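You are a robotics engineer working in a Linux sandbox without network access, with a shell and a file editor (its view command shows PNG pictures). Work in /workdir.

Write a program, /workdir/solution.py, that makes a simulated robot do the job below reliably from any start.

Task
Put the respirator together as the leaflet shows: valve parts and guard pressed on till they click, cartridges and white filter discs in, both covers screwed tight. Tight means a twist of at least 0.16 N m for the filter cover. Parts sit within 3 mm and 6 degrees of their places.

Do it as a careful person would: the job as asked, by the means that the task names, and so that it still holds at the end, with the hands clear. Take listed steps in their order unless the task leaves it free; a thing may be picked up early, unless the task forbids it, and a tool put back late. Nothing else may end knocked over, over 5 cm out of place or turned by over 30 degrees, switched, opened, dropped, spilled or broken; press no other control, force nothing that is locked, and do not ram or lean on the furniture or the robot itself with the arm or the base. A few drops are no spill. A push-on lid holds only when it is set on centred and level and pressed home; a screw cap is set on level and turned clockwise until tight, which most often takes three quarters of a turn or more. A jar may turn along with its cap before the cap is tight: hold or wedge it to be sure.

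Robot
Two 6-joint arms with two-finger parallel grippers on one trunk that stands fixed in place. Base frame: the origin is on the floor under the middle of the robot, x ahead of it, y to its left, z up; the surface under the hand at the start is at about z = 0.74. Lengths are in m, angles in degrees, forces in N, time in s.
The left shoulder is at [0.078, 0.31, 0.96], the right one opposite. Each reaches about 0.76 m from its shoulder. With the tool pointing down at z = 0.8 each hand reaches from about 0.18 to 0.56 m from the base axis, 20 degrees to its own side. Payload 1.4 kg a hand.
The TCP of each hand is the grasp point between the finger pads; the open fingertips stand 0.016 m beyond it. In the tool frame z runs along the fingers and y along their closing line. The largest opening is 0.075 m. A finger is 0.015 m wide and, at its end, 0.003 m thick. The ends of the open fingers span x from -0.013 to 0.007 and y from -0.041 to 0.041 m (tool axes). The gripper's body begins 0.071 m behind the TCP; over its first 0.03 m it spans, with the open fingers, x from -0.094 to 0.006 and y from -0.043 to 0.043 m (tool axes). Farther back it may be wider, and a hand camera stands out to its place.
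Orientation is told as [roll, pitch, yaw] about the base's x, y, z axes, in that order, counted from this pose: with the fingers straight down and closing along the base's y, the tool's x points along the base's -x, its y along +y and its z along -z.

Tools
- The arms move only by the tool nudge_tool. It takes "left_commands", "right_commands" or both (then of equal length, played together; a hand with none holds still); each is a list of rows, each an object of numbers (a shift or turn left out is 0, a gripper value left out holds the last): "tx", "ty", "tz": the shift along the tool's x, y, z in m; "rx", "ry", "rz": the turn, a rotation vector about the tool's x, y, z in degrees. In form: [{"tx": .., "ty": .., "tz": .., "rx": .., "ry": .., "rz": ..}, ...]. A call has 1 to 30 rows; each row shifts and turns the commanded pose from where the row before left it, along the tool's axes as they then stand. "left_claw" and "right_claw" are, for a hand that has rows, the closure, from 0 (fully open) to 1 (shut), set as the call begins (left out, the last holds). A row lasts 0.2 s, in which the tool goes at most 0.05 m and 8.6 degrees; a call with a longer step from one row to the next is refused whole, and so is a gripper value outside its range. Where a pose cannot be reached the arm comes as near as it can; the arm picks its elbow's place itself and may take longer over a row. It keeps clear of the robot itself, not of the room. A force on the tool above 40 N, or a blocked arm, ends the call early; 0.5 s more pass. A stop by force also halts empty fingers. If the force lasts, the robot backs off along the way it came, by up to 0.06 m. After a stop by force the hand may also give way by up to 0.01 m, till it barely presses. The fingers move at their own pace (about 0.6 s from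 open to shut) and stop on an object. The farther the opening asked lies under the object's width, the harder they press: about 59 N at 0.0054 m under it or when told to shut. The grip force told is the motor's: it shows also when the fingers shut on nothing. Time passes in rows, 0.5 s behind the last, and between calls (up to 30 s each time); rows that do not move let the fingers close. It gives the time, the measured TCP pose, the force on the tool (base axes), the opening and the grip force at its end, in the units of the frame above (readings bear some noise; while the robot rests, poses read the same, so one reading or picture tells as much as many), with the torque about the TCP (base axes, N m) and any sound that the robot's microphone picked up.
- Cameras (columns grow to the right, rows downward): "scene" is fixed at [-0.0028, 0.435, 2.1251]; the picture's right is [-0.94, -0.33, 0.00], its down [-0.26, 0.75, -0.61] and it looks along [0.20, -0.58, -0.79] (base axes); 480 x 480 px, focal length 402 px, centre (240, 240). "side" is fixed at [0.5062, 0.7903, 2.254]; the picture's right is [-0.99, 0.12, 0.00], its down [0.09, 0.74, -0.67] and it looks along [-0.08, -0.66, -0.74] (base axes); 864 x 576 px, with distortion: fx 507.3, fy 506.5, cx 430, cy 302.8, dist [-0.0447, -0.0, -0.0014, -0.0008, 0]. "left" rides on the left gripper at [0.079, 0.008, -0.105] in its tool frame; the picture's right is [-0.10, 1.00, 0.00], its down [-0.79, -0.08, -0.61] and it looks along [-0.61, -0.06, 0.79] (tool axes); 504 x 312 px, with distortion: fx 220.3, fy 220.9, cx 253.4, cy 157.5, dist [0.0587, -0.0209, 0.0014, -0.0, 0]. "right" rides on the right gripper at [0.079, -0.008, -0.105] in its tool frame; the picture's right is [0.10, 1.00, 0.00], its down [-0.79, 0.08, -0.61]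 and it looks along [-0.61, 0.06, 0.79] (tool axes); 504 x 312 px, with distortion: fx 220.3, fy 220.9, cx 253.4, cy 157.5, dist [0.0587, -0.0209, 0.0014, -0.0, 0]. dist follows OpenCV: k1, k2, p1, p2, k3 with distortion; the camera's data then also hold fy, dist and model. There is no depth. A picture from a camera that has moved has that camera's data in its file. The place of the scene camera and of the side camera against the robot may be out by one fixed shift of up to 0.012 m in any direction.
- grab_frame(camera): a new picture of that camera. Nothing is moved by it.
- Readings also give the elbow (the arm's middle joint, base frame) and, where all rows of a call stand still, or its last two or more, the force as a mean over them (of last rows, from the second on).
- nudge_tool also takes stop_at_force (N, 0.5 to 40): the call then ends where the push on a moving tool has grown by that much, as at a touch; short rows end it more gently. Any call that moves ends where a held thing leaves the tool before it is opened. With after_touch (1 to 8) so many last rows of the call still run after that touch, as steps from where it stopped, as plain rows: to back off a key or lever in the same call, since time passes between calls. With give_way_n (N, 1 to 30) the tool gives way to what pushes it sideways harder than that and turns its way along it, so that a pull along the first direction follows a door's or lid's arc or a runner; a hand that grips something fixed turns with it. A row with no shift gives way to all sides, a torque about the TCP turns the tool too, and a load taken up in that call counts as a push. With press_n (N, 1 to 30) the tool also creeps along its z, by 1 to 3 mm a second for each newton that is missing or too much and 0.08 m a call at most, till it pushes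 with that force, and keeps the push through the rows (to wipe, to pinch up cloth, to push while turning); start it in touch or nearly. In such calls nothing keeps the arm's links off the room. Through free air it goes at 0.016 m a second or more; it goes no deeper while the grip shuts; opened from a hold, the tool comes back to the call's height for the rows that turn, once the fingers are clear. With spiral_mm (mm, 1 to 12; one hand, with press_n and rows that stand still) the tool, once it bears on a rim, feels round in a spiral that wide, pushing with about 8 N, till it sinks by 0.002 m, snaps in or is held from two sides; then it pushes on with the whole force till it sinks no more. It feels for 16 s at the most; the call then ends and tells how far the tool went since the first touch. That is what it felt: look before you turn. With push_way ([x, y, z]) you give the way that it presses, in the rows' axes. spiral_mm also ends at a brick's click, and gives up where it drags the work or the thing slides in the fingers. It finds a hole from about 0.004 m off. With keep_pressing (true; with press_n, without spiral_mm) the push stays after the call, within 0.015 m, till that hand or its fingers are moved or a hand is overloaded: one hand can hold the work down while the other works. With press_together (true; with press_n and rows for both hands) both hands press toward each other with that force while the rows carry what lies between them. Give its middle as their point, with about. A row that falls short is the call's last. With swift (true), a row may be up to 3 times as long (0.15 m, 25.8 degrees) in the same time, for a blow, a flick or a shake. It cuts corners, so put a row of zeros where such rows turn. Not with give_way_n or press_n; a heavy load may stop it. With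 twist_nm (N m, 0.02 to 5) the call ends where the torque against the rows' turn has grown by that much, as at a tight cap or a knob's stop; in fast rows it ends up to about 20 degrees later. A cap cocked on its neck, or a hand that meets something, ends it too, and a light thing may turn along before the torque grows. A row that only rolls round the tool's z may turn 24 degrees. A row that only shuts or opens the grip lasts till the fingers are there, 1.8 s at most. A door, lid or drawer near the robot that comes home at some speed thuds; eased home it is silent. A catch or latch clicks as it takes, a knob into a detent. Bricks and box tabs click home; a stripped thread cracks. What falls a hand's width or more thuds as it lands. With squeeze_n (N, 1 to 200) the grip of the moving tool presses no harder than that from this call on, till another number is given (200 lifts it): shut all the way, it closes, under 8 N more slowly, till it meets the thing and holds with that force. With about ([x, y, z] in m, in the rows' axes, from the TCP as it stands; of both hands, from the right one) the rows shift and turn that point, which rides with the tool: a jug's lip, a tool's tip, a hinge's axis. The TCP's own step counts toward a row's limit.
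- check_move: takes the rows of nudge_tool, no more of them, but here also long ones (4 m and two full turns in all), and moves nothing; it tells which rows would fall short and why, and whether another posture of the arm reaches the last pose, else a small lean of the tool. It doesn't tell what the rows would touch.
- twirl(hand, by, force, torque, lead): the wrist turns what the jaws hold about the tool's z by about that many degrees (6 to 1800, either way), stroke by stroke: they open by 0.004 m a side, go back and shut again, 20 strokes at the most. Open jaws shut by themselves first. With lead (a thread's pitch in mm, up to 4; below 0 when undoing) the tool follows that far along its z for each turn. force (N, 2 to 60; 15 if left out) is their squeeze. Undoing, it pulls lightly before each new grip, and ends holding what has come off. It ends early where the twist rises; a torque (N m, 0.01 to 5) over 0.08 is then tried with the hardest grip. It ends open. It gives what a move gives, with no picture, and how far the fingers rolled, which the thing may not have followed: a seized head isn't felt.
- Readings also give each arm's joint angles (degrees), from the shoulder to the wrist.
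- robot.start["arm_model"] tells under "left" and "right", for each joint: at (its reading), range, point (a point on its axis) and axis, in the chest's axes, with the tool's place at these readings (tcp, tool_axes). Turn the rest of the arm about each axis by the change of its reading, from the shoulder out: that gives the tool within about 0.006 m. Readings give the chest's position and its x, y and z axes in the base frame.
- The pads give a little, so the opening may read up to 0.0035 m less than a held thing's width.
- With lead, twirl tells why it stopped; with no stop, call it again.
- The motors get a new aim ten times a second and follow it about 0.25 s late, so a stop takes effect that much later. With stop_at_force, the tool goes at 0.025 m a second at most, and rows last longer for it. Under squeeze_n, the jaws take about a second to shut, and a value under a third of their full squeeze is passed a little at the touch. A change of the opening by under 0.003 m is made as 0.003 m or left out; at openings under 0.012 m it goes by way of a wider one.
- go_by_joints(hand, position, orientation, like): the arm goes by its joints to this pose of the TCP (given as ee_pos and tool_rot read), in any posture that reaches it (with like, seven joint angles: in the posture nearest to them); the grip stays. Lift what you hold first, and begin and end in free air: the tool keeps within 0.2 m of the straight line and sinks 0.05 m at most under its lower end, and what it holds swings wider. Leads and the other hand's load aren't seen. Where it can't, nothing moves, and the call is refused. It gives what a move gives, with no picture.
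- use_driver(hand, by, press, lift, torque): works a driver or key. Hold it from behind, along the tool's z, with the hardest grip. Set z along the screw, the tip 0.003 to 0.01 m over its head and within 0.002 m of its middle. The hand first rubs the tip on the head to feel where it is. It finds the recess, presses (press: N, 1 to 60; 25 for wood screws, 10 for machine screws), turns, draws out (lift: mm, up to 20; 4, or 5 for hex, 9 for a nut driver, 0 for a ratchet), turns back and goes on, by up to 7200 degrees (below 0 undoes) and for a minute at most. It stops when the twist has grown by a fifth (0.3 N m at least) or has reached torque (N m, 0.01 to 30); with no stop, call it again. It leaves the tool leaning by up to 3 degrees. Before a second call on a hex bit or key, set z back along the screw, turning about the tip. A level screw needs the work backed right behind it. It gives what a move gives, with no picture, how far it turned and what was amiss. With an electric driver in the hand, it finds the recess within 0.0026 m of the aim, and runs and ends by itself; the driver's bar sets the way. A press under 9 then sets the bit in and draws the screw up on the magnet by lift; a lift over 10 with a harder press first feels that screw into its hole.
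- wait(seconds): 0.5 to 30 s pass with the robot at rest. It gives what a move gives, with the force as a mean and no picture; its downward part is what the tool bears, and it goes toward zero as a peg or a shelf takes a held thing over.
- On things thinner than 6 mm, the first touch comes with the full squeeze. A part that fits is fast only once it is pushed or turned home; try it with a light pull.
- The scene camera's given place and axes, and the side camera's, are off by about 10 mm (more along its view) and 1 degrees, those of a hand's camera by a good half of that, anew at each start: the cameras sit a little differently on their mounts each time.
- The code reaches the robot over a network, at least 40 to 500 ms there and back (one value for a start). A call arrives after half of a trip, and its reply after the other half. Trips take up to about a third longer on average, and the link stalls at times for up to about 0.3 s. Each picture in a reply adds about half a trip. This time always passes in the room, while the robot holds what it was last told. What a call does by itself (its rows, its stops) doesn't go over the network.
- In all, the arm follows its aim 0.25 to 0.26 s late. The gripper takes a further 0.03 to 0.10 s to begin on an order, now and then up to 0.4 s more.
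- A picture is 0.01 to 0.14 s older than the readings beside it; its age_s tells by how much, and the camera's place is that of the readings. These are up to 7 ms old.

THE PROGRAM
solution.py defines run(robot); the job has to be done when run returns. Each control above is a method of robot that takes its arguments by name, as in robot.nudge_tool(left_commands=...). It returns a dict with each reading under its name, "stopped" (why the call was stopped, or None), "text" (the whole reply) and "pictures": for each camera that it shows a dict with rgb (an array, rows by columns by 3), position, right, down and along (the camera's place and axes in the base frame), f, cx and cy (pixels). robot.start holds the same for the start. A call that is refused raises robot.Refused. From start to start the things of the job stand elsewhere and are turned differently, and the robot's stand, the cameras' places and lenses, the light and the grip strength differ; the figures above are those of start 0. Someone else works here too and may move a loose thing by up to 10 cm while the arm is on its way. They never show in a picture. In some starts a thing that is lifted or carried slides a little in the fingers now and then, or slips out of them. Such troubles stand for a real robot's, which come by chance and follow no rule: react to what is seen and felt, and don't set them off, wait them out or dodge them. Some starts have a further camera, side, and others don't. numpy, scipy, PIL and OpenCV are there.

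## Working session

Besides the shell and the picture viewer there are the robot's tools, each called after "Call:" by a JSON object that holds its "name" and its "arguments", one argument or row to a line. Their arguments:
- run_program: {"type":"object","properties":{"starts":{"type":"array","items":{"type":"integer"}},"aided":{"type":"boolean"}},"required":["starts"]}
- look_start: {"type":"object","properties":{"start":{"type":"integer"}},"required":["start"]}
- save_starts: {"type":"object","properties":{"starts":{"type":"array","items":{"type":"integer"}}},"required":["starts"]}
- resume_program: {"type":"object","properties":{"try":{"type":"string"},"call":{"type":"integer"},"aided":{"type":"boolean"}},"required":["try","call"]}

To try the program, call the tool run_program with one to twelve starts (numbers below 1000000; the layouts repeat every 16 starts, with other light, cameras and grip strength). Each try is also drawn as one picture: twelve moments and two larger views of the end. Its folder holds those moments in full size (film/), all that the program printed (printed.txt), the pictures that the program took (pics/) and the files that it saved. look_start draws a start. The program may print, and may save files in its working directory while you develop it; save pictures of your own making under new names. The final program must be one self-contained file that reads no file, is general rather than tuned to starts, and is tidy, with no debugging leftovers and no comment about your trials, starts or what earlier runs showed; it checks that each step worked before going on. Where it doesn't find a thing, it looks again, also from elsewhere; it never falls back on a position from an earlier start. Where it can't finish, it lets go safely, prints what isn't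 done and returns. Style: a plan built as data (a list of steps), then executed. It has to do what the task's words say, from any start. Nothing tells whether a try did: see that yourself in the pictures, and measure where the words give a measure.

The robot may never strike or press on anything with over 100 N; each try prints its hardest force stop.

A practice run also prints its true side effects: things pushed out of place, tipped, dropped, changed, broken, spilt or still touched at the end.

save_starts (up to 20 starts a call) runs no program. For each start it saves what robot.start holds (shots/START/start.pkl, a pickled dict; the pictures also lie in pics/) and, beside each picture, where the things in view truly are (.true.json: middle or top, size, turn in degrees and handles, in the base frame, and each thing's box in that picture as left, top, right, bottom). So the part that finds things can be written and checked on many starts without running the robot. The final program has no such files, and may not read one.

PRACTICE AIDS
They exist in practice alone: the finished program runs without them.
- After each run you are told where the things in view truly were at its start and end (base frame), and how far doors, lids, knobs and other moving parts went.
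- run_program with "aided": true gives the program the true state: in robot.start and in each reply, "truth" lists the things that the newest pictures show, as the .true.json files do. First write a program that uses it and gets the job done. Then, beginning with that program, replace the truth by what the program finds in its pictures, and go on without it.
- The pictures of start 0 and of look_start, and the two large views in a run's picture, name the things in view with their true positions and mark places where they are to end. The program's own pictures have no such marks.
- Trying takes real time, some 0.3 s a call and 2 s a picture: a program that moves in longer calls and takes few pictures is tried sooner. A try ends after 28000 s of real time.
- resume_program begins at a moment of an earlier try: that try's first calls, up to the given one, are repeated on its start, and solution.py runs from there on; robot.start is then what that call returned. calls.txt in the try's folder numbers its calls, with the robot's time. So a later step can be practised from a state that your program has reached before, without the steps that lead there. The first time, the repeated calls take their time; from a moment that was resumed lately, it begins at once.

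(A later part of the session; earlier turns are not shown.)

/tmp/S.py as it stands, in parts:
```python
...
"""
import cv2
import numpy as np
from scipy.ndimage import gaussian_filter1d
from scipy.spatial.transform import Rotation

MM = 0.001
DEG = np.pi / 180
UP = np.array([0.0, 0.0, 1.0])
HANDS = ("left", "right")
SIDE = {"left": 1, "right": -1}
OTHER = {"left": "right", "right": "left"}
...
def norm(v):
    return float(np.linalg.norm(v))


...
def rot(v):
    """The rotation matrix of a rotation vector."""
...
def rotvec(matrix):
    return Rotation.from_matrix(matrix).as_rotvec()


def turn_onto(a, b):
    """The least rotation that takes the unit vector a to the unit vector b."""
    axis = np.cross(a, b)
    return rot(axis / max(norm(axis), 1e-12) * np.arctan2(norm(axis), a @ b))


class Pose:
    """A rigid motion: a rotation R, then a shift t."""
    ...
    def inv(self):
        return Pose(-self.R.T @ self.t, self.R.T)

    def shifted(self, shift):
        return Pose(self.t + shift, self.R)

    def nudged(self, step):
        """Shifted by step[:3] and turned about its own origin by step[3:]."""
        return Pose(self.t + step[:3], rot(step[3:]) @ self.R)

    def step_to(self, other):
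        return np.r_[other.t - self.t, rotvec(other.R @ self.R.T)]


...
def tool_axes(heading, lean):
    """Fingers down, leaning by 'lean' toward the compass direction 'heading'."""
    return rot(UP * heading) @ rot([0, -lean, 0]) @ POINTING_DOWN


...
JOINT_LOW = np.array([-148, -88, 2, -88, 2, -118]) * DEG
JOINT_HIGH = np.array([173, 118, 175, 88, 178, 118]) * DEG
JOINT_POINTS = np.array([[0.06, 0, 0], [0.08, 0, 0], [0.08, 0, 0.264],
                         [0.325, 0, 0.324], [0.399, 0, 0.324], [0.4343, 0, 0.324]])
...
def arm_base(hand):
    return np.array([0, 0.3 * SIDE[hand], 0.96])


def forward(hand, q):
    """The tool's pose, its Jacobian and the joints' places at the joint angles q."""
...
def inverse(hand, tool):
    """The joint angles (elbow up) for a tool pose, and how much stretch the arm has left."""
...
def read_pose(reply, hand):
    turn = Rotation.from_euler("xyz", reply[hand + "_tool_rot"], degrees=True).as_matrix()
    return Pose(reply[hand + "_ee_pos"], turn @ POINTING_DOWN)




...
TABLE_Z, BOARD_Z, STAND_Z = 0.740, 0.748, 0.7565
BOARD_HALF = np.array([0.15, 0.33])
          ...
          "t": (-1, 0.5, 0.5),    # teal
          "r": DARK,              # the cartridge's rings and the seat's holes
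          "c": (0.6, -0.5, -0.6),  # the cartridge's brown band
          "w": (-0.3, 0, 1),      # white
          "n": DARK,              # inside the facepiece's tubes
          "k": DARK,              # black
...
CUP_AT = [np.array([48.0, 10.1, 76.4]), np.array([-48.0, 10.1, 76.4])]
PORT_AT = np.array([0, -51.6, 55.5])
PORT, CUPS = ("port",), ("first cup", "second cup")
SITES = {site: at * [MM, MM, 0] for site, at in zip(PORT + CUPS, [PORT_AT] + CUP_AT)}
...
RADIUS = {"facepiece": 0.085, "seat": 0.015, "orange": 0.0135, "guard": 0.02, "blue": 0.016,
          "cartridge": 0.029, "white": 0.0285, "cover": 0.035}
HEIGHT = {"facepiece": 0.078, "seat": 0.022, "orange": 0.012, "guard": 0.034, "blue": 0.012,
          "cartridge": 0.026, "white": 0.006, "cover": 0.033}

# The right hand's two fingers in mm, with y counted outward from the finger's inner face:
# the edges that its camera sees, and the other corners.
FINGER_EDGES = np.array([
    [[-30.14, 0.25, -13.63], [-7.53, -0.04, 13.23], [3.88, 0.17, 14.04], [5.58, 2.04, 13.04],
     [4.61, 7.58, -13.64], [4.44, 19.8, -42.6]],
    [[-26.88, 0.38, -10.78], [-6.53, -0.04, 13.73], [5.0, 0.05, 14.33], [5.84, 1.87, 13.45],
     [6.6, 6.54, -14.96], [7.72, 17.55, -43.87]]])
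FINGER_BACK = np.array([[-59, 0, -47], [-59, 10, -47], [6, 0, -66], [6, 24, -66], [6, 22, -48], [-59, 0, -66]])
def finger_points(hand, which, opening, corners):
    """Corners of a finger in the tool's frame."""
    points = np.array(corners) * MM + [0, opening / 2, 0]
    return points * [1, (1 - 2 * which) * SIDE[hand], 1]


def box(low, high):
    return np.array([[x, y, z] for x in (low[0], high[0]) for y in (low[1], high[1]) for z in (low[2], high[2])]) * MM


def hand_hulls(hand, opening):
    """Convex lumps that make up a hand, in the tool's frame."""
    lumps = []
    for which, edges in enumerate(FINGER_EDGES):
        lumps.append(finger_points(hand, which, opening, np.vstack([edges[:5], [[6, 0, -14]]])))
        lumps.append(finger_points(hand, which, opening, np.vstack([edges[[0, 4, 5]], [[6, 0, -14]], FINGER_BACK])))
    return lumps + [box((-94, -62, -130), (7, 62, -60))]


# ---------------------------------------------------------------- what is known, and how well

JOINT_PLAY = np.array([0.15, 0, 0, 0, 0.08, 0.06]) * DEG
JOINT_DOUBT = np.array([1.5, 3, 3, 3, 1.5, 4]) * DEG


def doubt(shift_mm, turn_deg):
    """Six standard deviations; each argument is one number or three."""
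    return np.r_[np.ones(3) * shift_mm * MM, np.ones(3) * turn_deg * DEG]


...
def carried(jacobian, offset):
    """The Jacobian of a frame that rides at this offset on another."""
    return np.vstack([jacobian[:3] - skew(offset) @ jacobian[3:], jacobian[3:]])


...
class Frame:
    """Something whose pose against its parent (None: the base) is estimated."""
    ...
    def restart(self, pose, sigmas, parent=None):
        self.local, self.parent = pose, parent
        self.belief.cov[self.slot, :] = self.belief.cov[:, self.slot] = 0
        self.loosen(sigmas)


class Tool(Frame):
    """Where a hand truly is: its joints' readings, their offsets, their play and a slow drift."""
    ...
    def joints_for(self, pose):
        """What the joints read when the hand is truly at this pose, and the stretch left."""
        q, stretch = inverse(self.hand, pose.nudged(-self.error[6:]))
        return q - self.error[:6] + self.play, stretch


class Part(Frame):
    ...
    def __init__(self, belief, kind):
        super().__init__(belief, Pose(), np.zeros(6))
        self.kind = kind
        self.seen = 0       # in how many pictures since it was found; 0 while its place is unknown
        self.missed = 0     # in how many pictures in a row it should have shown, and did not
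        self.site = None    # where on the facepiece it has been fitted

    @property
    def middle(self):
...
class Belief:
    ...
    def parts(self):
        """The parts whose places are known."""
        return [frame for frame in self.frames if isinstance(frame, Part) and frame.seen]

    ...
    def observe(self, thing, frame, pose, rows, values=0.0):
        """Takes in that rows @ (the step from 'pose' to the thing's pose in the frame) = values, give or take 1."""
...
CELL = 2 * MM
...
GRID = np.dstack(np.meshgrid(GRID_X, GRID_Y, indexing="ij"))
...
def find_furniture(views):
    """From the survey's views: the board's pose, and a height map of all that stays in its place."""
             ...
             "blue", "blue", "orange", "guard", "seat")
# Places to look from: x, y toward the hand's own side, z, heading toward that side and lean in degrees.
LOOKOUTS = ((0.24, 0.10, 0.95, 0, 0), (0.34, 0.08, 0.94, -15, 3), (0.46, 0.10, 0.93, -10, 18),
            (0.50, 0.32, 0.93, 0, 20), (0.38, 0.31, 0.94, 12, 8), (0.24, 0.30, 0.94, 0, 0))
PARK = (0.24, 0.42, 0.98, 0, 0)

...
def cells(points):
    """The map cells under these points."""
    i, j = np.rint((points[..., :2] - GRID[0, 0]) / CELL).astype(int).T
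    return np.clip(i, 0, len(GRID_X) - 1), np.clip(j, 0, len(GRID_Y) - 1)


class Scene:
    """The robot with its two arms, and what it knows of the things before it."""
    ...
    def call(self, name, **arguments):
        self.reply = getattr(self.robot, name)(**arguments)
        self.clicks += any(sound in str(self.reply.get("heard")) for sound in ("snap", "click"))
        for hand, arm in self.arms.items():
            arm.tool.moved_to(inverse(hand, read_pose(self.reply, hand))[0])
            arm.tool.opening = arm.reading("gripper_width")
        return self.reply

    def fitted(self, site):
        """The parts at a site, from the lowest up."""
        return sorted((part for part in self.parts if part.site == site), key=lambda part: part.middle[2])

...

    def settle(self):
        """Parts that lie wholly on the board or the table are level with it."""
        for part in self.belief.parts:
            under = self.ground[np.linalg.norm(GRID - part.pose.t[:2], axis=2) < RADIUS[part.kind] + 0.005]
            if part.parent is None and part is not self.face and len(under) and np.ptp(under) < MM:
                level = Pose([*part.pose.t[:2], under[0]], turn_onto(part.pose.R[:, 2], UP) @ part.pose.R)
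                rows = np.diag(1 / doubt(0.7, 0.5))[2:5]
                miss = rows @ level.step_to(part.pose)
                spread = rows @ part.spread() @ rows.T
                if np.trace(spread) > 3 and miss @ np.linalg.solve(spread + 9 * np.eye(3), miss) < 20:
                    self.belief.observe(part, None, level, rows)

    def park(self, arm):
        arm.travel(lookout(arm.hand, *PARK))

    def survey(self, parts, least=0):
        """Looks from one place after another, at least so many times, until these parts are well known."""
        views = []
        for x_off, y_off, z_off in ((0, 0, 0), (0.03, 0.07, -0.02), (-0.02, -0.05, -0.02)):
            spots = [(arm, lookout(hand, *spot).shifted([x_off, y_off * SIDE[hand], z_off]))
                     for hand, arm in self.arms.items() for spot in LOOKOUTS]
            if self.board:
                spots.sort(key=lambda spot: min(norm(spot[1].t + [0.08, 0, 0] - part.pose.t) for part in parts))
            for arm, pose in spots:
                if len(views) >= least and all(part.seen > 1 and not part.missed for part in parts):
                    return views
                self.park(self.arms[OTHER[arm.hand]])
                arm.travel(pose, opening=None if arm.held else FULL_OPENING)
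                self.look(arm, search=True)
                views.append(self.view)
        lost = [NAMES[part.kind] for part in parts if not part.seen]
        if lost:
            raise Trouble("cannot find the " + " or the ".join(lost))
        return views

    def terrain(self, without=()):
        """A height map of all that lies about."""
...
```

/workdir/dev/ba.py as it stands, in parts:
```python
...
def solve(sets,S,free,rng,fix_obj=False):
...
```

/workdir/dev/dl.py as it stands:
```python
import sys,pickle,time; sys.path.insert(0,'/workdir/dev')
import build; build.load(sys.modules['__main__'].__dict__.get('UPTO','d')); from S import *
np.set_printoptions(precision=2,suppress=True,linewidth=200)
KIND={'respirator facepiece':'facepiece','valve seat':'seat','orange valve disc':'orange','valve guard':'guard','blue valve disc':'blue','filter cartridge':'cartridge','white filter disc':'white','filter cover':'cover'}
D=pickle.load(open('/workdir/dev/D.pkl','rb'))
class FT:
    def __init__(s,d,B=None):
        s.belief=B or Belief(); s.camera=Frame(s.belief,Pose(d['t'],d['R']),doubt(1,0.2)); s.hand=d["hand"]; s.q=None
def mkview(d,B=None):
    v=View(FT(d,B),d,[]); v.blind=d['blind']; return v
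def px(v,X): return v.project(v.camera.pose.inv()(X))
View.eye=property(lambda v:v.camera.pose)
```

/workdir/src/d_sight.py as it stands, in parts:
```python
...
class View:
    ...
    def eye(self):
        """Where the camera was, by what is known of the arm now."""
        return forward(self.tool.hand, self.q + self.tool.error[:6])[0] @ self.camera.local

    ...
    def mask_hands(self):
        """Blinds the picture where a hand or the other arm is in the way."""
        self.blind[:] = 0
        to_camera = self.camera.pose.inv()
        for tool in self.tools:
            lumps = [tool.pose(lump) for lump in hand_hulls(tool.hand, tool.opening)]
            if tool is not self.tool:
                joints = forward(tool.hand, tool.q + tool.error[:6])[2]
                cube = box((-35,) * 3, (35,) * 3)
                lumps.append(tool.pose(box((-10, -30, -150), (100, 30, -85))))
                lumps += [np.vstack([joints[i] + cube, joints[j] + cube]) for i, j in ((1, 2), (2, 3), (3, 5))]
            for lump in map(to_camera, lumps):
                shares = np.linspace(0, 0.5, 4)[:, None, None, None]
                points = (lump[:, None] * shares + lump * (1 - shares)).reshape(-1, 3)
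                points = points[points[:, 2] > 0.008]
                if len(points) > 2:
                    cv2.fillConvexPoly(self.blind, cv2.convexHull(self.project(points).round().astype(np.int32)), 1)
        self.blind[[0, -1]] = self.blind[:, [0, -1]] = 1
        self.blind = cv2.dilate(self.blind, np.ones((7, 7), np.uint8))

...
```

```bash
cd /workdir; export OMP_NUM_THREADS=1; cat > src/f_move.py <<'E'

# ---------------------------------------------------------------- moving

ROW_KEYS = ("tx", "ty", "tz", "rx", "ry", "rz")
JOINT_LAG = np.array([0.22, 0.7, 0.2, 0.38, 0.35, 0.28]) * DEG   # how far a joint trails its command
JOINT_SAG = np.array([0, 0.1, 0, 0.15, 0, 0]) * DEG
JOINT_STIFFNESS = np.array([80, 80, 80, 10, 10, 10.0])   # N m a radian
FULL_OPENING = 0.075
HOVER_Z = 0.91


class Trouble(Exception):
    """A step did not work out."""


def row(start, move):
    return dict(zip(ROW_KEYS, np.r_[move[:3] @ start.R, move[3:] @ start.R / DEG].tolist()))


class Arm:
    """Drives one arm. Poses given to it are true ones; 'command' is in terms of the readings."""

    def __init__(self, scene, hand):
        self.scene, self.hand = scene, hand
        self.command, self.command_known = read_pose(scene.reply, hand), False
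        self.tool = Tool(scene.belief, hand, inverse(hand, self.command)[0])
        self.pivot = (arm_base(hand) + JOINT_POINTS[0])[:2]
        self.held = None
        self.release = FULL_OPENING     # the opening that frees what it works on

    def reading(self, name):
        return self.scene.reply[f"{self.hand}_{name}"]

    def bearing(self, point):
        x, y = point[:2] - self.pivot
        return np.arctan2(y, x)

    def distance(self, points):
        return np.linalg.norm(points[..., :2] - self.pivot, axis=-1)

    def slack(self, pose):
        """By how many degrees a pose is within reach."""
        q, stretch = self.tool.joints_for(pose)
        return min((q - JOINT_LOW).min() / DEG, (JOINT_HIGH - q).min() / DEG, stretch / MM - 3)

    def raised(self, pose, z=HOVER_Z):
        """A pose at no less than this height, leaning outward as much as it must to be in reach."""
        tries = [Pose([*pose.t[:2], max(pose.t[2], z)], rot(rot(UP * self.bearing(pose.t)) @ [0, -lean, 0]) @ pose.R)
                 for lean in np.arange(0, 25, 2) * DEG]
        return next((each for each in tries if self.slack(each) > 1.5), max(tries, key=self.slack))

    def clears_body(self, pose):
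        """Whether the robot's own check lets the hand go down to this pose."""
        above, goal = (forward(self.hand, self.tool.joints_for(each)[0])[0] for each in (self.raised(pose), pose))
        rows = [row(self.command, self.command.step_to(above)), row(above, above.step_to(goal))]
        return "no clear posture" not in self.scene.robot.check_move(**{self.hand + "_commands": rows})["text"]

    def send(self, commands=(), still=1, opening=None, pace=1.0, may_stop=False, **options):
        """Runs the command through these poses; returns why the robot stopped, if it did and may."""
        rows = []
        for goal in commands:
            move = self.command.step_to(goal)
            count = int(np.ceil(max(norm(move[:3]) / 0.04 / pace, norm(move[3:]) / (7.5 * DEG) / pace, 1)))
            for _ in range(count):
                rows.append(row(self.command, move / count))
                self.command = self.command.nudged(move / count)
        rows += [{}] * still
        if opening is not None:
            options[self.hand + "_claw"] = float(np.clip(1 - opening / FULL_OPENING, 0, 1))
        for first in range(0, len(rows), 30):
            reply = self.scene.call("nudge_tool", **{self.hand + "_commands": rows[first:first + 30]}, **options)
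            why = reply["stopped"] or next((key for key in reply if "out of reach" in key), None)
            if why:
                self.command, self.command_known = read_pose(reply, self.hand), False
                if not may_stop:
                    raise Trouble(f"the {self.hand} arm stopped: {why}")
                return why
        return None

    def aim(self, q, before):
        """The command under which the joints, coming from 'before', come to rest at q."""
        q = q - JOINT_SAG + JOINT_LAG * np.clip((q - before) / (0.4 * DEG), -1, 1)
        return forward(self.hand, np.clip(q, JOINT_LOW, JOINT_HIGH))[0]

    def line(self, pose, **options):
        """Straight to a pose."""
        if self.slack(pose) < -1:
            raise Trouble(f"the {self.hand} arm does not reach")
        return self.send([self.aim(self.tool.joints_for(pose)[0], self.tool.q)], **options)

    def rise(self, z=HOVER_Z, pace=0.6):
        """Straight up; in free air the robot's command is then set anew if a stop has left it in doubt."""
        now = self.tool.pose
        if now.t[2] < z - 0.012:
            steps = [self.raised(now, height) for height in (min(now.t[2] + 0.03, z), z)]
            self.send([self.aim(self.tool.joints_for(pose)[0], self.tool.q) for pose in steps], pace=pace)
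        if not self.command_known:
            command = read_pose(self.scene.reply, self.hand)
            self.scene.call("go_by_joints", hand=self.hand, position=self.reading("ee_pos"),
                            orientation=self.reading("tool_rot"), like=self.reading("joint angles"))
            self.command, self.command_known = command, True

    def travel(self, pose, z=HOVER_Z, **options):
        """Up to a safe height and over to above a pose, with all joints turning evenly."""
        self.rise(z)
        start, goal = self.tool.q, self.tool.joints_for(self.raised(pose, z))[0]
        if np.abs(goal - start).max() > 2 * DEG or options:
            count = int(np.abs(goal - start).max() / (6 * DEG)) + 1
            path = [forward(self.hand, start + (goal - start) * i / count)[0] for i in range(1, count)]
            self.send(path + [self.aim(goal, start)], **options)

    def miss(self, pose, point):
        """By how much a point of the hand is off the place that it has at the given pose."""
        return pose(point) - self.tool.pose(point)

    def trim(self, pose, point, within=0.5 * MM, tries=8):
        """Brings a point of the hand to its place at the pose, over a short way and with little force.
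        Only the shoulder and two wrist joints move, as they stick the least."""
        for _ in range(tries):
            miss = self.miss(pose, point)
            joints = [1, 3, 4] if abs(miss[2]) > 1.2 * MM else [3, 4]
            if len(joints) == 2 and norm(miss[:2]) < within:
                break
            now, jacobian, _ = forward(self.hand, self.tool.q)
            turns = np.zeros(6)
            turns[joints] = np.linalg.solve(carried(jacobian, now.R @ point)[:len(joints), joints], miss[:len(joints)])
            way = np.sign(turns) * (np.abs(turns) > 0.06 * DEG)
            rest = self.tool.q - JOINT_SAG
            lag = (inverse(self.hand, self.command)[0] - rest) / JOINT_LAG
            poised = rest + JOINT_LAG * np.where(way, way * np.clip(way * lag, 0.85, 2), 0.6 * np.clip(lag, -1, 1))
            path = np.linspace(poised, poised + turns * np.abs(way), int(norm(miss) / (2.5 * MM)) + 2)[1:]
            self.send([forward(self.hand, q)[0] for q in np.clip(path, JOINT_LOW, JOINT_HIGH)])
        return self.miss(pose, point)

    def pushing(self, q, point, force):
        """The command under which the arm, held up at q, pushes with this force at a point of the hand."""
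        now, jacobian, _ = forward(self.hand, q + self.tool.error[:6])
        torques = force @ carried(jacobian, now.R @ point)[:3]
        return forward(self.hand, np.clip(q - JOINT_SAG + torques / JOINT_STIFFNESS, JOINT_LOW, JOINT_HIGH))[0]

    def relax(self):
        """Stops pushing."""
        self.send([forward(self.hand, self.tool.q - JOINT_SAG)[0]], still=2, pace=0.4, may_stop=True)
E
python3 - <<'E'
p='/workdir/src/b_shapes.py'; s=open(p).read()
s=s.replace('''
# The right hand's two fingers''','''NAMES = {"facepiece": "facepiece", "seat": "valve seat", "orange": "orange valve disc", "guard": "valve guard",
         "blue": "blue valve disc", "cartridge": "cartridge", "white": "white filter disc", "cover": "filter cover"}

# The right hand's two fingers''')
a=s.index('def hand_hulls')
s=s[:a]+'''def hand_hulls(hand, opening):
    """Convex lumps that make up a hand, in the tool's frame: fingers, carriage, rail, motor and camera."""
    lumps = []
    for which, edges in enumerate(FINGER_EDGES):
        lumps.append(finger_points(hand, which, opening, np.vstack([edges[:5], [[6, 0, -14]]])))
        lumps.append(finger_points(hand, which, opening, np.vstack([edges[[0, 4, 5]], [[6, 0, -14]], FINGER_BACK])))
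    half = opening / 2 / MM + 26
    return lumps + [box((-88, -half, -75), (6, half, -47)), box((-94, -43, -101), (6, 43, -66)),
                    box((-74, -30, -170), (-14, 30, -101)), box((66, -24, -133), (101, 24, -100))]


def filled(lump, steps=5):
    """Points all over a convex lump."""
    i, j = np.triu_indices(len(lump), 1)
    shares = np.arange(1, steps)[:, None, None] / steps
    return np.vstack([lump, (lump[i] * shares + lump[j] * (1 - shares)).reshape(-1, 3)])
'''
open(p,'w').write(s)
p='/workdir/src/d_sight.py'; s=open(p).read()
a=s.index("            lumps = [tool.pose(lump) for lump in hand_hulls"); b=s.index("                points = points[points[:, 2] > 0.008]")
s=s[:a]+'''            lumps = hand_hulls(tool.hand, tool.opening)
            if tool is self.tool:
                lumps = map(tool.pose, lumps[:4] + [box((-94, -62, -130), (7, 62, -60))])
            else:
                joints = forward(tool.hand, tool.q + tool.error[:6])[2]
                cube = box((-35,) * 3, (35,) * 3)
                lumps = [*map(tool.pose, lumps + [box((-10, -30, -150), (100, 30, -85))]),
                         *(np.vstack([joints[i] + cube, joints[j] + cube]) for i, j in ((1, 2), (2, 3), (3, 5)))]
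            for lump in lumps:
                points = to_camera(filled(lump, 6))
'''+s[b:]
open(p,'w').write(s)
p='/workdir/src/g_scene.py'; s=open(p).read()
s=s.replace('''# Places to look from: x, y toward the hand's own side, z, heading toward that side and lean in degrees.
LOOKOUTS = ((0.24, 0.10, 0.95, 0, 0), (0.34, 0.08, 0.94, -15, 3), (0.46, 0.10, 0.93, -10, 18),
            (0.50, 0.32, 0.93, 0, 20), (0.38, 0.31, 0.94, 12, 8), (0.24, 0.30, 0.94, 0, 0))
''','''# Places to look from: x, y toward the hand's own side, z, heading toward that side and lean in degrees.
LOOKOUTS = ((0.24, 0.30, 0.94, 0, 0), (0.24, 0.10, 0.95, 0, 0), (0.36, 0.05, 0.95, -15, 6),
            (0.46, 0.10, 0.94, -10, 20), (0.50, 0.32, 0.93, 0, 20), (0.37, 0.31, 0.94, 12, 8))
''')
s=s.replace("arm.travel(pose, opening=None if arm.held else FULL_OPENING)","arm.travel(pose, opening=None if arm.held else FULL_OPENING * (pose.t[0] < 0.3))")
a=s.index("    def settle(self):"); b=s.index("    def park(")
s=s[:a]+'''    def level(self, part, z, surely=True):
        """Takes in that a part stands upright at this height; unless surely, only if the pictures agree."""
        upright = Pose([*part.pose.t[:2], z], turn_onto(part.pose.R[:, 2], UP) @ part.pose.R)
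        rows = np.diag(1 / doubt(0.6, 0.4))[2:5]
        miss, spread = rows @ upright.step_to(part.pose), rows @ part.spread() @ rows.T
        if surely or (np.trace(spread) > 3 and miss @ np.linalg.solve(spread + 25 * np.eye(3), miss) < 12):
            self.belief.observe(part, None, upright, rows)

    def settle(self):
        """Parts that lie wholly on the board or the table are level with it."""
        for part in self.belief.parts:
            under = self.ground[np.linalg.norm(GRID - part.pose.t[:2], axis=2) < RADIUS[part.kind] + 0.006]
            if part.parent is None and len(under) and np.ptp(under) < MM:
                self.level(part, under[0], surely=False)

'''+s[b:]
s=s.replace('''        lost = [NAMES''','''        lost = [NAMES''')
open(p,'w').write(s)
E
cat > src/h_plan.py <<'E'

# ---------------------------------------------------------------- choosing grips and places

TIP = np.array([-1, 0, 10]) * MM    # the point between the pads that takes hold
FINGERTIPS = np.array([[5, 0, 15], [-7.5, 0, 14]]) * MM
# In mm: the width gripped, the gap beside each open finger, the heights of the fingertips and of the
# top over the foot. In degrees: the hand's lean, best and steepest for fitting. The squeeze in N.
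# In mm over the board: the height of the foot just clear of its site, and when it sits there.
Handling = namedtuple("Handling", "width gap low top lean steepest squeeze above seated")
HANDLING = {"facepiece": Handling(62, 6.5, 59, 97, 10, 45, 60, 0, 0),
            "seat": Handling(30, 8, 7, 22, 12, 22, 45, 60, 52),
            "orange": Handling(13, 7, 3, 12, 12, 25, 4, 77, 67),
            "guard": Handling(39, 8, 18, 33, 12, 22, 45, 74, 50),
            "blue": Handling(13, 7, 3, 12, 18, 28, 4, 70, 54),
            "cartridge": Handling(57, 7, 17, 26, 8, 20, 30, 82, 66),
            "white": Handling(56, 7, -1.5, 3, 10, 20, 6, 97, 93.5),
            "cover": Handling(69, 3, 12, 33, 8, 20, 30, 102, 75.5)}
Grip = namedtuple("Grip", "cost arm part site how heading lean")
Strokes = namedtuple("Strokes", "score arm lean first last holder fork_heading fork_lean")
TURNING_Z, FORK_Z = 95 * MM, 64 * MM    # heights of the TIP over the board


def hand_cloud(hand, opening):
    """Points all over a hand, with some air round its body."""
    lumps = hand_hulls(hand, opening)
    padded = [lump + 6 * MM * np.sign(lump - lump.mean(0)) for lump in lumps[4:]]
    return np.vstack([filled(lump, 4) for lump in lumps[:4] + padded])


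class Room:
    """Tells how near a hand comes to what lies about."""

    def __init__(self, heights):
        self.layers = np.array([cv2.dilate(heights, cv2.getStructuringElement(cv2.MORPH_ELLIPSE, (size, size)))
                                for size in (3, 5, 7, 11)])

    def cost(self, points):
        i, j = cells(points)
        return (np.inf, 4, 1.5, 0.5, 0)[(self.layers[:, i, j] < points[:, 2]).all(1).sum()]


def grip_pose(grip, up=0.0):
    """The hand's pose for a grip, or so many mm short of it."""
    axes, pose = tool_axes(grip.heading, grip.lean * DEG), grip.part.pose
    dip = -((FINGERTIPS - TIP) @ axes.T)[:, 2].min()
    foot = Pose(pose(SITES.get(grip.site, 0 * UP)), turn_onto(UP, pose.R[:, 2]))
    along = min(up, grip.how.top - grip.how.low + 6)
    return (foot @ Pose(UP * ((grip.how.low + along) * MM + dip) - axes @ TIP, axes)).shifted(UP * (up - along) * MM)


def holding(arm, in_hand, point, turn=0.0, tilt=0.0):
    """The hand's pose that has a held part upright with its foot at a point; the hand heads straight out
    from its arm but for 'turn'. With tilt, hand and part lean so much less."""
    axis = in_hand.R[:, 2]
    axes = tool_axes(arm.bearing(point) + turn, np.arctan2(-axis[0], -axis[2]))
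    axes = turn_onto(axes @ axis, UP) @ axes
    axes = rot(axes[:, 1] * tilt) @ axes
    return Pose(point - axes @ in_hand.t, axes)


def grips(scene, part, site=None, how=None):
    """All ways to take a part, or the facepiece by one of its sites."""
    how = how or HANDLING[part.kind]
    room = Room(scene.terrain(without=() if site else (part,)))
    found = []
    for arm in scene.arms.values():
        cloud = hand_cloud(arm.hand, (how.width + 2 * how.gap) * MM)
        centre = part.pose(SITES.get(site, 0 * UP))
        for turn, more in product(range(-100, 101, 10), range(-30, 51, 4)) if arm.distance(centre) < 0.72 else ():
            grip = Grip(0, arm, part, site, how, arm.bearing(centre) + turn * DEG, how.lean + more + 2)
            if not -18 < grip.lean < 62:
                continue
            poses = grip_pose(grip), grip_pose(grip, how.top - how.low + 6)
            slack = min(map(arm.slack, poses))
            if slack > 2:
                near = max(room.cost(pose(cloud) + UP * max(1.5 - how.low, 0) * MM) for pose in poses)
                cost = abs(grip.lean - how.lean) / 8 + abs(turn) / 60 + near + max(5 - slack, 0) / 3
                found += [grip._replace(cost=cost)] * bool(np.isfinite(near))
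    return sorted(found, key=lambda grip: grip.cost)


def first_clear(options, what):
    """The first of these (grip, ...) that the robot's own body is not in the way of."""
    for option in options[:40]:
        if option[0].arm.clears_body(grip_pose(option[0])):
            return option
    raise Trouble("no way to take the " + what)


def serves(scene, arm, in_hand, how, site):
    """By how many degrees an arm reaches a site with a part held so."""
    return min(arm.slack(holding(arm, in_hand, scene.face.pose(SITES[site] + UP * z * MM)))
               for z in (how.seated, how.above + 8))


def choose_grip(scene, parts, sites):
    """The best grip on one of these parts and the site for it; no site if it has to be taken anew on the way."""
    options = []
    for part in parts:
        slacks = {}
        for grip in grips(scene, part):
            options.append((grip._replace(cost=grip.cost + 20), None))
            for site in sites if 0 <= grip.lean <= grip.how.steepest else ():
                key = grip.arm, grip.lean, site
                if key not in slacks:
                    slacks[key] = serves(scene, grip.arm, grip_pose(grip).inv() @ part.pose, grip.how, site)
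                if slacks[key] > 2:
                    stretch = grip.arm.distance(scene.face.pose(SITES[site]))
                    options.append((grip._replace(cost=grip.cost + 15 * stretch + max(5 - slacks[key], 0) / 2), site))
    return first_clear(sorted(options, key=lambda option: option[0].cost), NAMES[parts[0].kind])


def distance_map(blocked):
    return cv2.distanceTransform(np.uint8(~blocked), cv2.DIST_L2, 5) * CELL


def choose_rest(scene, arm, taker):
    """Where on the board a hand can put its part down for 'taker' to have it within easy reach: the arguments
    of holding()."""
    part, heights = arm.held, scene.terrain(without=(arm.held,))
    places = GRID[::5, ::5].reshape(-1, 2)
    flat = distance_map(np.abs(scene.ground - BOARD_Z) > MM)[cells(places)] - RADIUS[part.kind]
    free = distance_map(heights > STAND_Z + MM)[cells(places)] - RADIUS[part.kind]
    costs = (np.abs(taker.distance(places) - 0.36) + 0.1 * np.linalg.norm(places - part.pose.t[:2], axis=1)
             + 2 * np.maximum(0.05 - free, 0) + np.maximum(0.33 - places[:, 0], 0))
    good = (flat > 0.008) & (free > 0.015)
    room, cloud = Room(heights), hand_cloud(arm.hand, arm.release)
    for tilt in np.array([0, 10, 20, 30]) * DEG:
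        for place, turn in product(places[good][np.argsort(costs[good])[:150]], np.array([0, 35, -35]) * DEG):
            point = np.r_[place, BOARD_Z + RADIUS[part.kind] * np.sin(tilt)]
            pose = holding(arm, part.local, point, turn, tilt)
            if arm.slack(pose) > 3 and room.cost(pose(cloud) + 4 * MM * UP) == 0 and arm.clears_body(pose):
                return point, turn, tilt
    raise Trouble("no place to put the " + NAMES[part.kind])


def strain(scene, places, turn, sites):
    """How far the arms have to stretch for these sites with the facepiece at each of these places."""
    left, right = ([arm.distance(places + (turn @ SITES[site])[:2]) for site in sites] for arm in scene.arms.values())
    if sites == PORT:
        return np.minimum(left[0], right[0]) - 0.035
    return np.minimum(np.maximum(left[0], right[1]), np.maximum(left[1], right[0])) + 0.12 * turn[0, 0] ** 2


def choose_shift(scene, sites):
    """A grip on the facepiece and a better pose for it, unless these sites are handy as it stands."""
    face = scene.face
    now = strain(scene, face.pose.t[:2], face.pose.R, sites)
    if now < 0.468:
        return None
    heights = scene.terrain(without=(face,))
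    places = GRID[::3, ::3][scene.ground[::3, ::3] == np.float32(BOARD_Z)]
    edge = distance_map(scene.ground < BOARD_Z - MM)
    fixed, loose = distance_map(scene.ground > BOARD_Z + MM), distance_map(heights > scene.ground + MM)
    goals = []
    for angle in np.arange(-170, 181, 10) * DEG:
        turn, free = turn_onto(face.pose.R[:, 2], UP) @ face.pose.R @ rot(UP * angle), np.inf
        for centre, radius, foot in FOOTPRINT:
            under = cells(places + (turn @ centre)[:2] * MM)
            free = np.minimum(free, loose[under] - radius * MM - 0.018)
            if foot:
                free = np.minimum(free, np.minimum(fixed[under] - 0.008, edge[under] + 0.004) - radius * MM)
        stretch = strain(scene, places, turn, sites)
        costs = (np.maximum(stretch, 0.435) + 0.5 * np.maximum(0.015 - free, 0) + 0.004 * abs(angle)
                 + 0.02 * np.linalg.norm(places - face.pose.t[:2], axis=1) + np.maximum(0.37 - places[:, 0], 0))
        costs[(free < 0) | (stretch > now - 0.012)] = np.inf
        goals += [(costs[i], Pose([*places[i], BOARD_Z], turn)) for i in np.argsort(costs)[:1] if np.isfinite(costs[i])]
    ways = []
    for site in CUPS if goals else ():
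        covers = [part for part in scene.fitted(site) if part.kind == "cover"]
        if not covers or covers[0].tight:
            how = HANDLING["facepiece"]
            ways += grips(scene, face, site, how._replace(width=69, gap=3, low=82, top=103) if covers else how)
    room, options = Room(heights), []
    for (cost, goal), grip in product(sorted(goals, key=lambda goal: goal[0])[:14], sorted(ways, key=lambda way: way.cost)[:150]):
        pose = goal @ face.pose.inv() @ grip_pose(grip)
        if grip.arm.slack(pose) > 4 and room.cost(pose(hand_cloud(grip.arm.hand, FULL_OPENING))) == 0:
            options.append((grip._replace(cost=cost + 0.002 * grip.cost), goal, pose))
    for grip, goal, pose in sorted(options, key=lambda option: option[0].cost)[:40]:
        if grip.arm.clears_body(grip_pose(grip)) and grip.arm.clears_body(pose):
            return grip, goal
    return None


def at_site(scene, site, z, heading, lean):
    """The hand's pose with its TIP on the axis of a site."""
    axes = tool_axes(heading, lean * DEG)
    return Pose(scene.face.pose(SITES[site] + UP * z) - axes @ TIP, axes)


def choose_strokes(scene, site):
    """How one hand turns the cover at a site while the other's open fingers fork round the other cup."""
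    far = CUPS[1 - CUPS.index(site)]
    centre = scene.face.pose(SITES[site])
    along = centre - scene.face.pose(SITES[far])
    hand = "left" if along[1] > 0 else "right"
    arm, holder = scene.arms[hand], scene.arms[OTHER[hand]]
    cloud, fork_cloud = (hand_cloud(each.hand, FULL_OPENING) for each in (arm, holder))
    room, options = Room(scene.terrain(without=(scene.face,))), []
    headings = arm.bearing(centre) + np.arange(110, -111, -5) * DEG
    turning = {lean: [at_site(scene, site, TURNING_Z, heading, lean) for heading in headings] for lean in (5, 10, 15, 20)}
    reached = {lean: [arm.slack(pose) > 2 and arm.slack(pose.shifted(0.022 * UP)) > 0 for pose in poses]
               for lean, poses in turning.items()}
    for fork_lean, aside in product((62, 55, 48), (0, 15, -15, 30, -30)):
        fork_heading = np.arctan2(along[1], along[0]) + aside * DEG
        fork = at_site(scene, far, FORK_Z, fork_heading, fork_lean)
        path = [fork.shifted(-back * fork.R[:, 2]) for back in (0, 0.03, 0.06)]
        if min(map(holder.slack, path)) < 3 or max(room.cost(pose(fork_cloud)) for pose in path) > 0:
            continue
        tree = cKDTree(fork(fork_cloud))
        for lean, poses in turning.items():
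            free = [ok and tree.query(pose(cloud), distance_upper_bound=0.012)[0].min() > 0.012
                    for ok, pose in zip(reached[lean], poses)]
            for first, count in product(range(len(free)), range(5, 20)):
                if sum(free[first:first + count]) == count:
                    ends = headings[first], headings[first + count - 1]
                    score = 5 * count - 1.5 * lean - 0.5 * abs(aside) - 0.1 * abs(np.mean(ends) - headings.mean()) / DEG
                    options.append(Strokes(score, arm, lean, *ends, holder, fork_heading, fork_lean))
    if not options:
        raise Trouble("no way to hold the facepiece and turn the cover")
    return max(options, key=lambda strokes: strokes.score)
E
python3 - <<'E'
p='/workdir/src/b_shapes.py'; s=open(p).read()
s=s.replace('''NAMES = {''','''# Discs that cover the facepiece seen from above: centre and radius in mm, and whether it stands on them.
FOOTPRINT = [((0, -13, 0), 56, True), ((0, 35, 0), 36, True), (PORT_AT, 20, False)] + [(at, 35, False) for at in CUP_AT]
NAMES = {''')
open(p,'w').write(s)
p='/workdir/src/a_geom.py'; s=open(p).read()
s=s.replace('''import cv2
''','''from collections import namedtuple
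from itertools import product

import cv2
''').replace("from scipy.spatial.transform","from scipy.spatial import cKDTree\nfrom scipy.spatial.transform")
open(p,'w').write(s)
p='/workdir/src/c_filter.py'; s=open(p).read()
s=s.replace("""        self.site = None    # where on the facepiece it has been fitted
""","""        self.site = None    # where on the facepiece it has been fitted
        self.tight = False
""")
open(p,'w').write(s)
E
cat > dev/t_plan.py <<'E'
UPTO='h'
from dl import *
import S
np.set_printoptions(precision=0)
class Fake:
    def check_move(s,**k): return {'text':''}
def scene_for(s):
    _,T,V=D[s]; R=Fake(); R.start={}
    for h in HANDS: R.start[h+'_ee_pos']=[0.24,0.42*SIDE[h],0.98]; R.start[h+'_tool_rot']=[0,0,0]
    sc=Scene(R); b=[t for t in T if 'board' in t['name']][0]
    sc.board,sc.ground=find_furniture([mkview(d) for d in V]); B=sc.board
    for t in T:
        if t['name'] in KIND:
            p=[p for p in sc.parts if p.kind==KIND[t['name']] and not p.seen][0]; p.seen=5; Rm=rot(UP*t['yaw']*DEG); c=np.array(t['centre'])
            if t['tilt']>2:
                l=B.inv()(c)[:2]; k=np.argmax(abs(l)-BOARD_HALF); d=B.R[:,k]*np.sign(l[k]); Rm=rot(np.cross(UP,d)*t['tilt']*DEG)@Rm
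            p.restart(Pose(c-Rm@UP*(HEIGHT[p.kind]/2-(0.0015 if p.kind=='white' else 0)),Rm),doubt(1,1))
    return sc
def sim(s,noise=0):
    sc=scene_for(s); f=sc.face; o=[]; rng=np.random.default_rng(s+100*noise)
    if noise:
        for a in sc.arms.values(): a.tool.error[:6]=rng.normal(size=6)*JOINT_DOUBT*0.7
    yaw=lambda R:np.degrees(np.arctan2(R[1,0],R[0,0]))
    for kind,sites in (('seat',PORT),('orange',PORT),('guard',PORT))+tuple((k,CUPS) for k in ('blue','cartridge','white','cover') for _ in (0,1)):
      try:
        if not any(p.kind=='white' and p.site for p in sc.parts):
            for _ in range(3):
                r=choose_shift(sc,sites)
                if not r: break
                g,goal=r; t=norm(rotvec(goal.R@f.pose.R.T))/DEG; f.local=goal; o.append('[F%s%d t%d>%d,%d/%d=%d]'%(g.arm.hand[0],g.lean,t,*goal.t[:2]*1000,yaw(goal.R),1000*strain(sc,goal.t[:2],goal.R,sites)))
        free=[x for x in sites if not any(p.kind==kind for p in sc.fitted(x))]; txt=kind[:2]
        for _ in range(4):
            g,site=choose_grip(sc,[p for p in sc.parts if p.kind==kind and not p.site],free); p=g.part
            txt+=' %s%d/%d'%(g.arm.hand[0],g.lean,(g.heading-g.arm.bearing(p.pose.t))/DEG)
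            if site: break
            loc=grip_pose(g).inv()@p.pose; was=p.pose; g.arm.held=p; p.local=loc; p.parent=Frame(sc.belief,grip_pose(g),doubt(1,1)); g.arm.release=(g.how.width+2*g.how.gap)*MM
            taker=min(sc.arms.values(),key=lambda a:min(a.distance(f.pose(SITES[x])) for x in free))
            pt,turn,tilt=choose_rest(sc,g.arm,taker); g.arm.held=None; p.parent=None; p.local=Pose([*pt[:2],BOARD_Z]); txt+='>%d,%d'%tuple(pt[:2]*1000)+(' T%d'%(tilt/DEG) if tilt else '')
        else: raise Trouble('loop')
        p.site=site; p.parent=f; p.local=Pose(SITES[site]+UP*g.how.seated*MM); o.append(txt)
        if kind=='cover':
            st=choose_strokes(sc,site); b=st.arm.bearing(f.pose(SITES[site])); p.tight=True; o.append('{%s%d %d..%d f%d}'%(st.arm.hand[0],st.lean,(st.first-b)/DEG,(st.last-b)/DEG,st.fork_lean))
      except Trouble as e: o.append('!!!%s %s'%(kind,e)); break
    print(s,'; '.join(o),flush=True)
if __name__=='__main__':
    t0=time.time()
    for s in range(int(sys.argv[1]),16,2): sim(s,int(sys.argv[2]))
    print(time.time()-t0)
E
(python3 dev/t_plan.py 0 0 >/tmp/o0 2>&1 & python3 dev/t_plan.py 1 0 > /tmp/o1 2>&1; wait); cat /tmp/o0 /tmp/o1 | cut -c1-420
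```

```text
0 se r12/29; or r12/0; gu r12/0; [Fr18 t0>388,-65/-74=462]; bl r18/0; bl l18/0; ca r8/0; ca l8/0; wh r10/0; wh l10/0; co l8/0; {l5 95..35 f62}; co r16/0; {r5 14..-45 f62}
2 se r12/0; or r12/0; gu r12/0; [Fr10 t170>424,-18/80=454]; bl r18/19; bl r22/0; ca r8/0; ca r8/0; wh r10/0; wh l10/80; co r8/0; {r5 -35..-90 f62}; co l16/0; {l5 70..14 f62}
4 se l12/0; or l12/0; gu l12/0; [Fl18 t9>400,-12/-80=436]; bl l18/0; bl r18/0; ca l8/0; ca r8/0; wh l10/0; wh r10/0; co l8/0; {l5 80..20 f62}; co r8/0; {r5 -14..-70 f62}
6 se l12/0; or l12/0; gu l12/0; [Fr10 t69>388,24/-107=435]; bl l18/0; bl r18/0; ca l8/0; ca r8/0; wh l10/0; wh r10/0; co l8/0; {l5 59..5 f62}; co r8/0; {r5 -29..-90 f62}
8 se r12/0; or r16/-40; gu r12/0; [Fr10 t99>418,12/82=434]; bl r18/19; bl r42/0>330,90 l18/0; ca l8/0; ca r8/0; wh r10/0; wh l10/40; co l8/0; {l5 70..14 f62}; co r20/0; {r5 -35..-90 f62}
10 [Fr14 t100>520,-83/-27=433]; se r12/0; or r16/-29; gu r12/0; [Fr10 t119>424,-53/92=466]; bl r18/0; bl r30/0>400,-269 r18/0; ca r8/0; ca l28/0>390,100 l8/0; wh r10/0; wh l10/0; co r8/0; {r5 -14..-70 f62}; co l12/0; {l5 90..35 f62}
12 [Fr34 t9>544,-89/-48=443]; se r12/0; or r24/-20; gu r12/0; [Fr18 t140>436,-59/91=479]; bl r18/0; bl l18/0; ca r8/0; ca l8/0; wh r10/0; wh l10/0; co l8/0; {l5 75..14 f62}; co r32/0>410,-229 r8/0; {r5 -20..-85 f62}
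14 se l12/0; or l12/-10; gu l12/0; [Fl10 t89>394,-35/99=432]; bl r18/0; bl r18/0; ca r8/0; ca r8/0; wh r10/0; wh l10/0; co r8/0; {r5 -14..-70 f62}; co l8/0; {l5 95..40 f62}
78.27890682220459
1 se r12/0; or r12/0; gu r12/0; [Fr10 t0>394,-12/-88=432]; bl r22/90; bl r54/10>290,50 T10 l18/0; ca l8/-10; ca r4/0; wh r10/0; wh r10/29; co l8/0; {l5 85..29 f62}; co r28/10>400,-180 r8/0; {r5 -5..-65 f62}
3 se l12/0; or l12/0; gu l12/0; [Fr14 t0>400,0/-88=433]; bl r18/0; bl r18/0; ca r12/0; ca l24/0>390,160 l8/0; wh l10/0; wh r10/0; co l8/0; {l5 70..10 f62}; co r8/20; {r5 -25..-80 f62}
5 se r12/-20; or r12/-10; gu r12/0; [Fr10 t160>394,24/70=431]; bl r18/0; bl r42/-10>350,109 l26/0; ca r8/0; ca l12/20; wh r10/0; wh l18/-19; co l8/0; {l5 59..5 f62}; co r8/0; {r5 -35..-95 f62}
7 [Fr10 t70>502,-161/21=434]; se r12/0; or r12/0; gu r12/0; [Fr10 t70>382,-59/91=440]; bl r18/0; bl l18/20; ca r8/0; ca l8/0; wh r10/0; wh l10/0; co l8/0; {l5 90..35 f62}; co r36/0>410,-219 r8/0; {r5 -25..-90 f62}
9 se r12/50; or r12/0; gu r12/0; [Fr10 t169>370,-65/101=437]; bl r6/0; bl r6/-29; ca r8/0; ca l8/9; wh r10/0; wh l10/0; co r8/0; {r5 -10..-65 f62}; co l8/0; {l5 105..50 f62}
11 se r12/0; or r12/10; gu r12/0; [Fr10 t170>370,-71/96=440]; bl r18/0; bl r18/0; ca r8/0; ca l20/0; wh r10/0; wh l10/0; co r8/0; {r5 -14..-70 f62}; co l8/0; {l5 100..45 f62}
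13 [Fl10 t89>502,60/-164=433]; se l12/10; or l12/-80; gu l12/0; [Fl10 t69>394,-6/-94=433]; bl r18/0; bl l18/0; ca l8/0; ca r16/0; wh r10/0; wh l10/0; co l8/0; {l5 65..5 f62}; co r12/0; {r5 -29..-85 f62}
15 se r12/0; or r12/-20; gu r12/0; [Fr18 t9>430,-101/-85=516]; bl r18/0; bl l34/0>390,-209 r18/0; ca r8/30; ca r16/0; [Fr10 t170>436,60/105=498]; wh l10/20; wh r10/0; co l8/0; {l5 90..35 f62}; co r20/0; {r10 -5..-59 f62}
78.95534038543701
```

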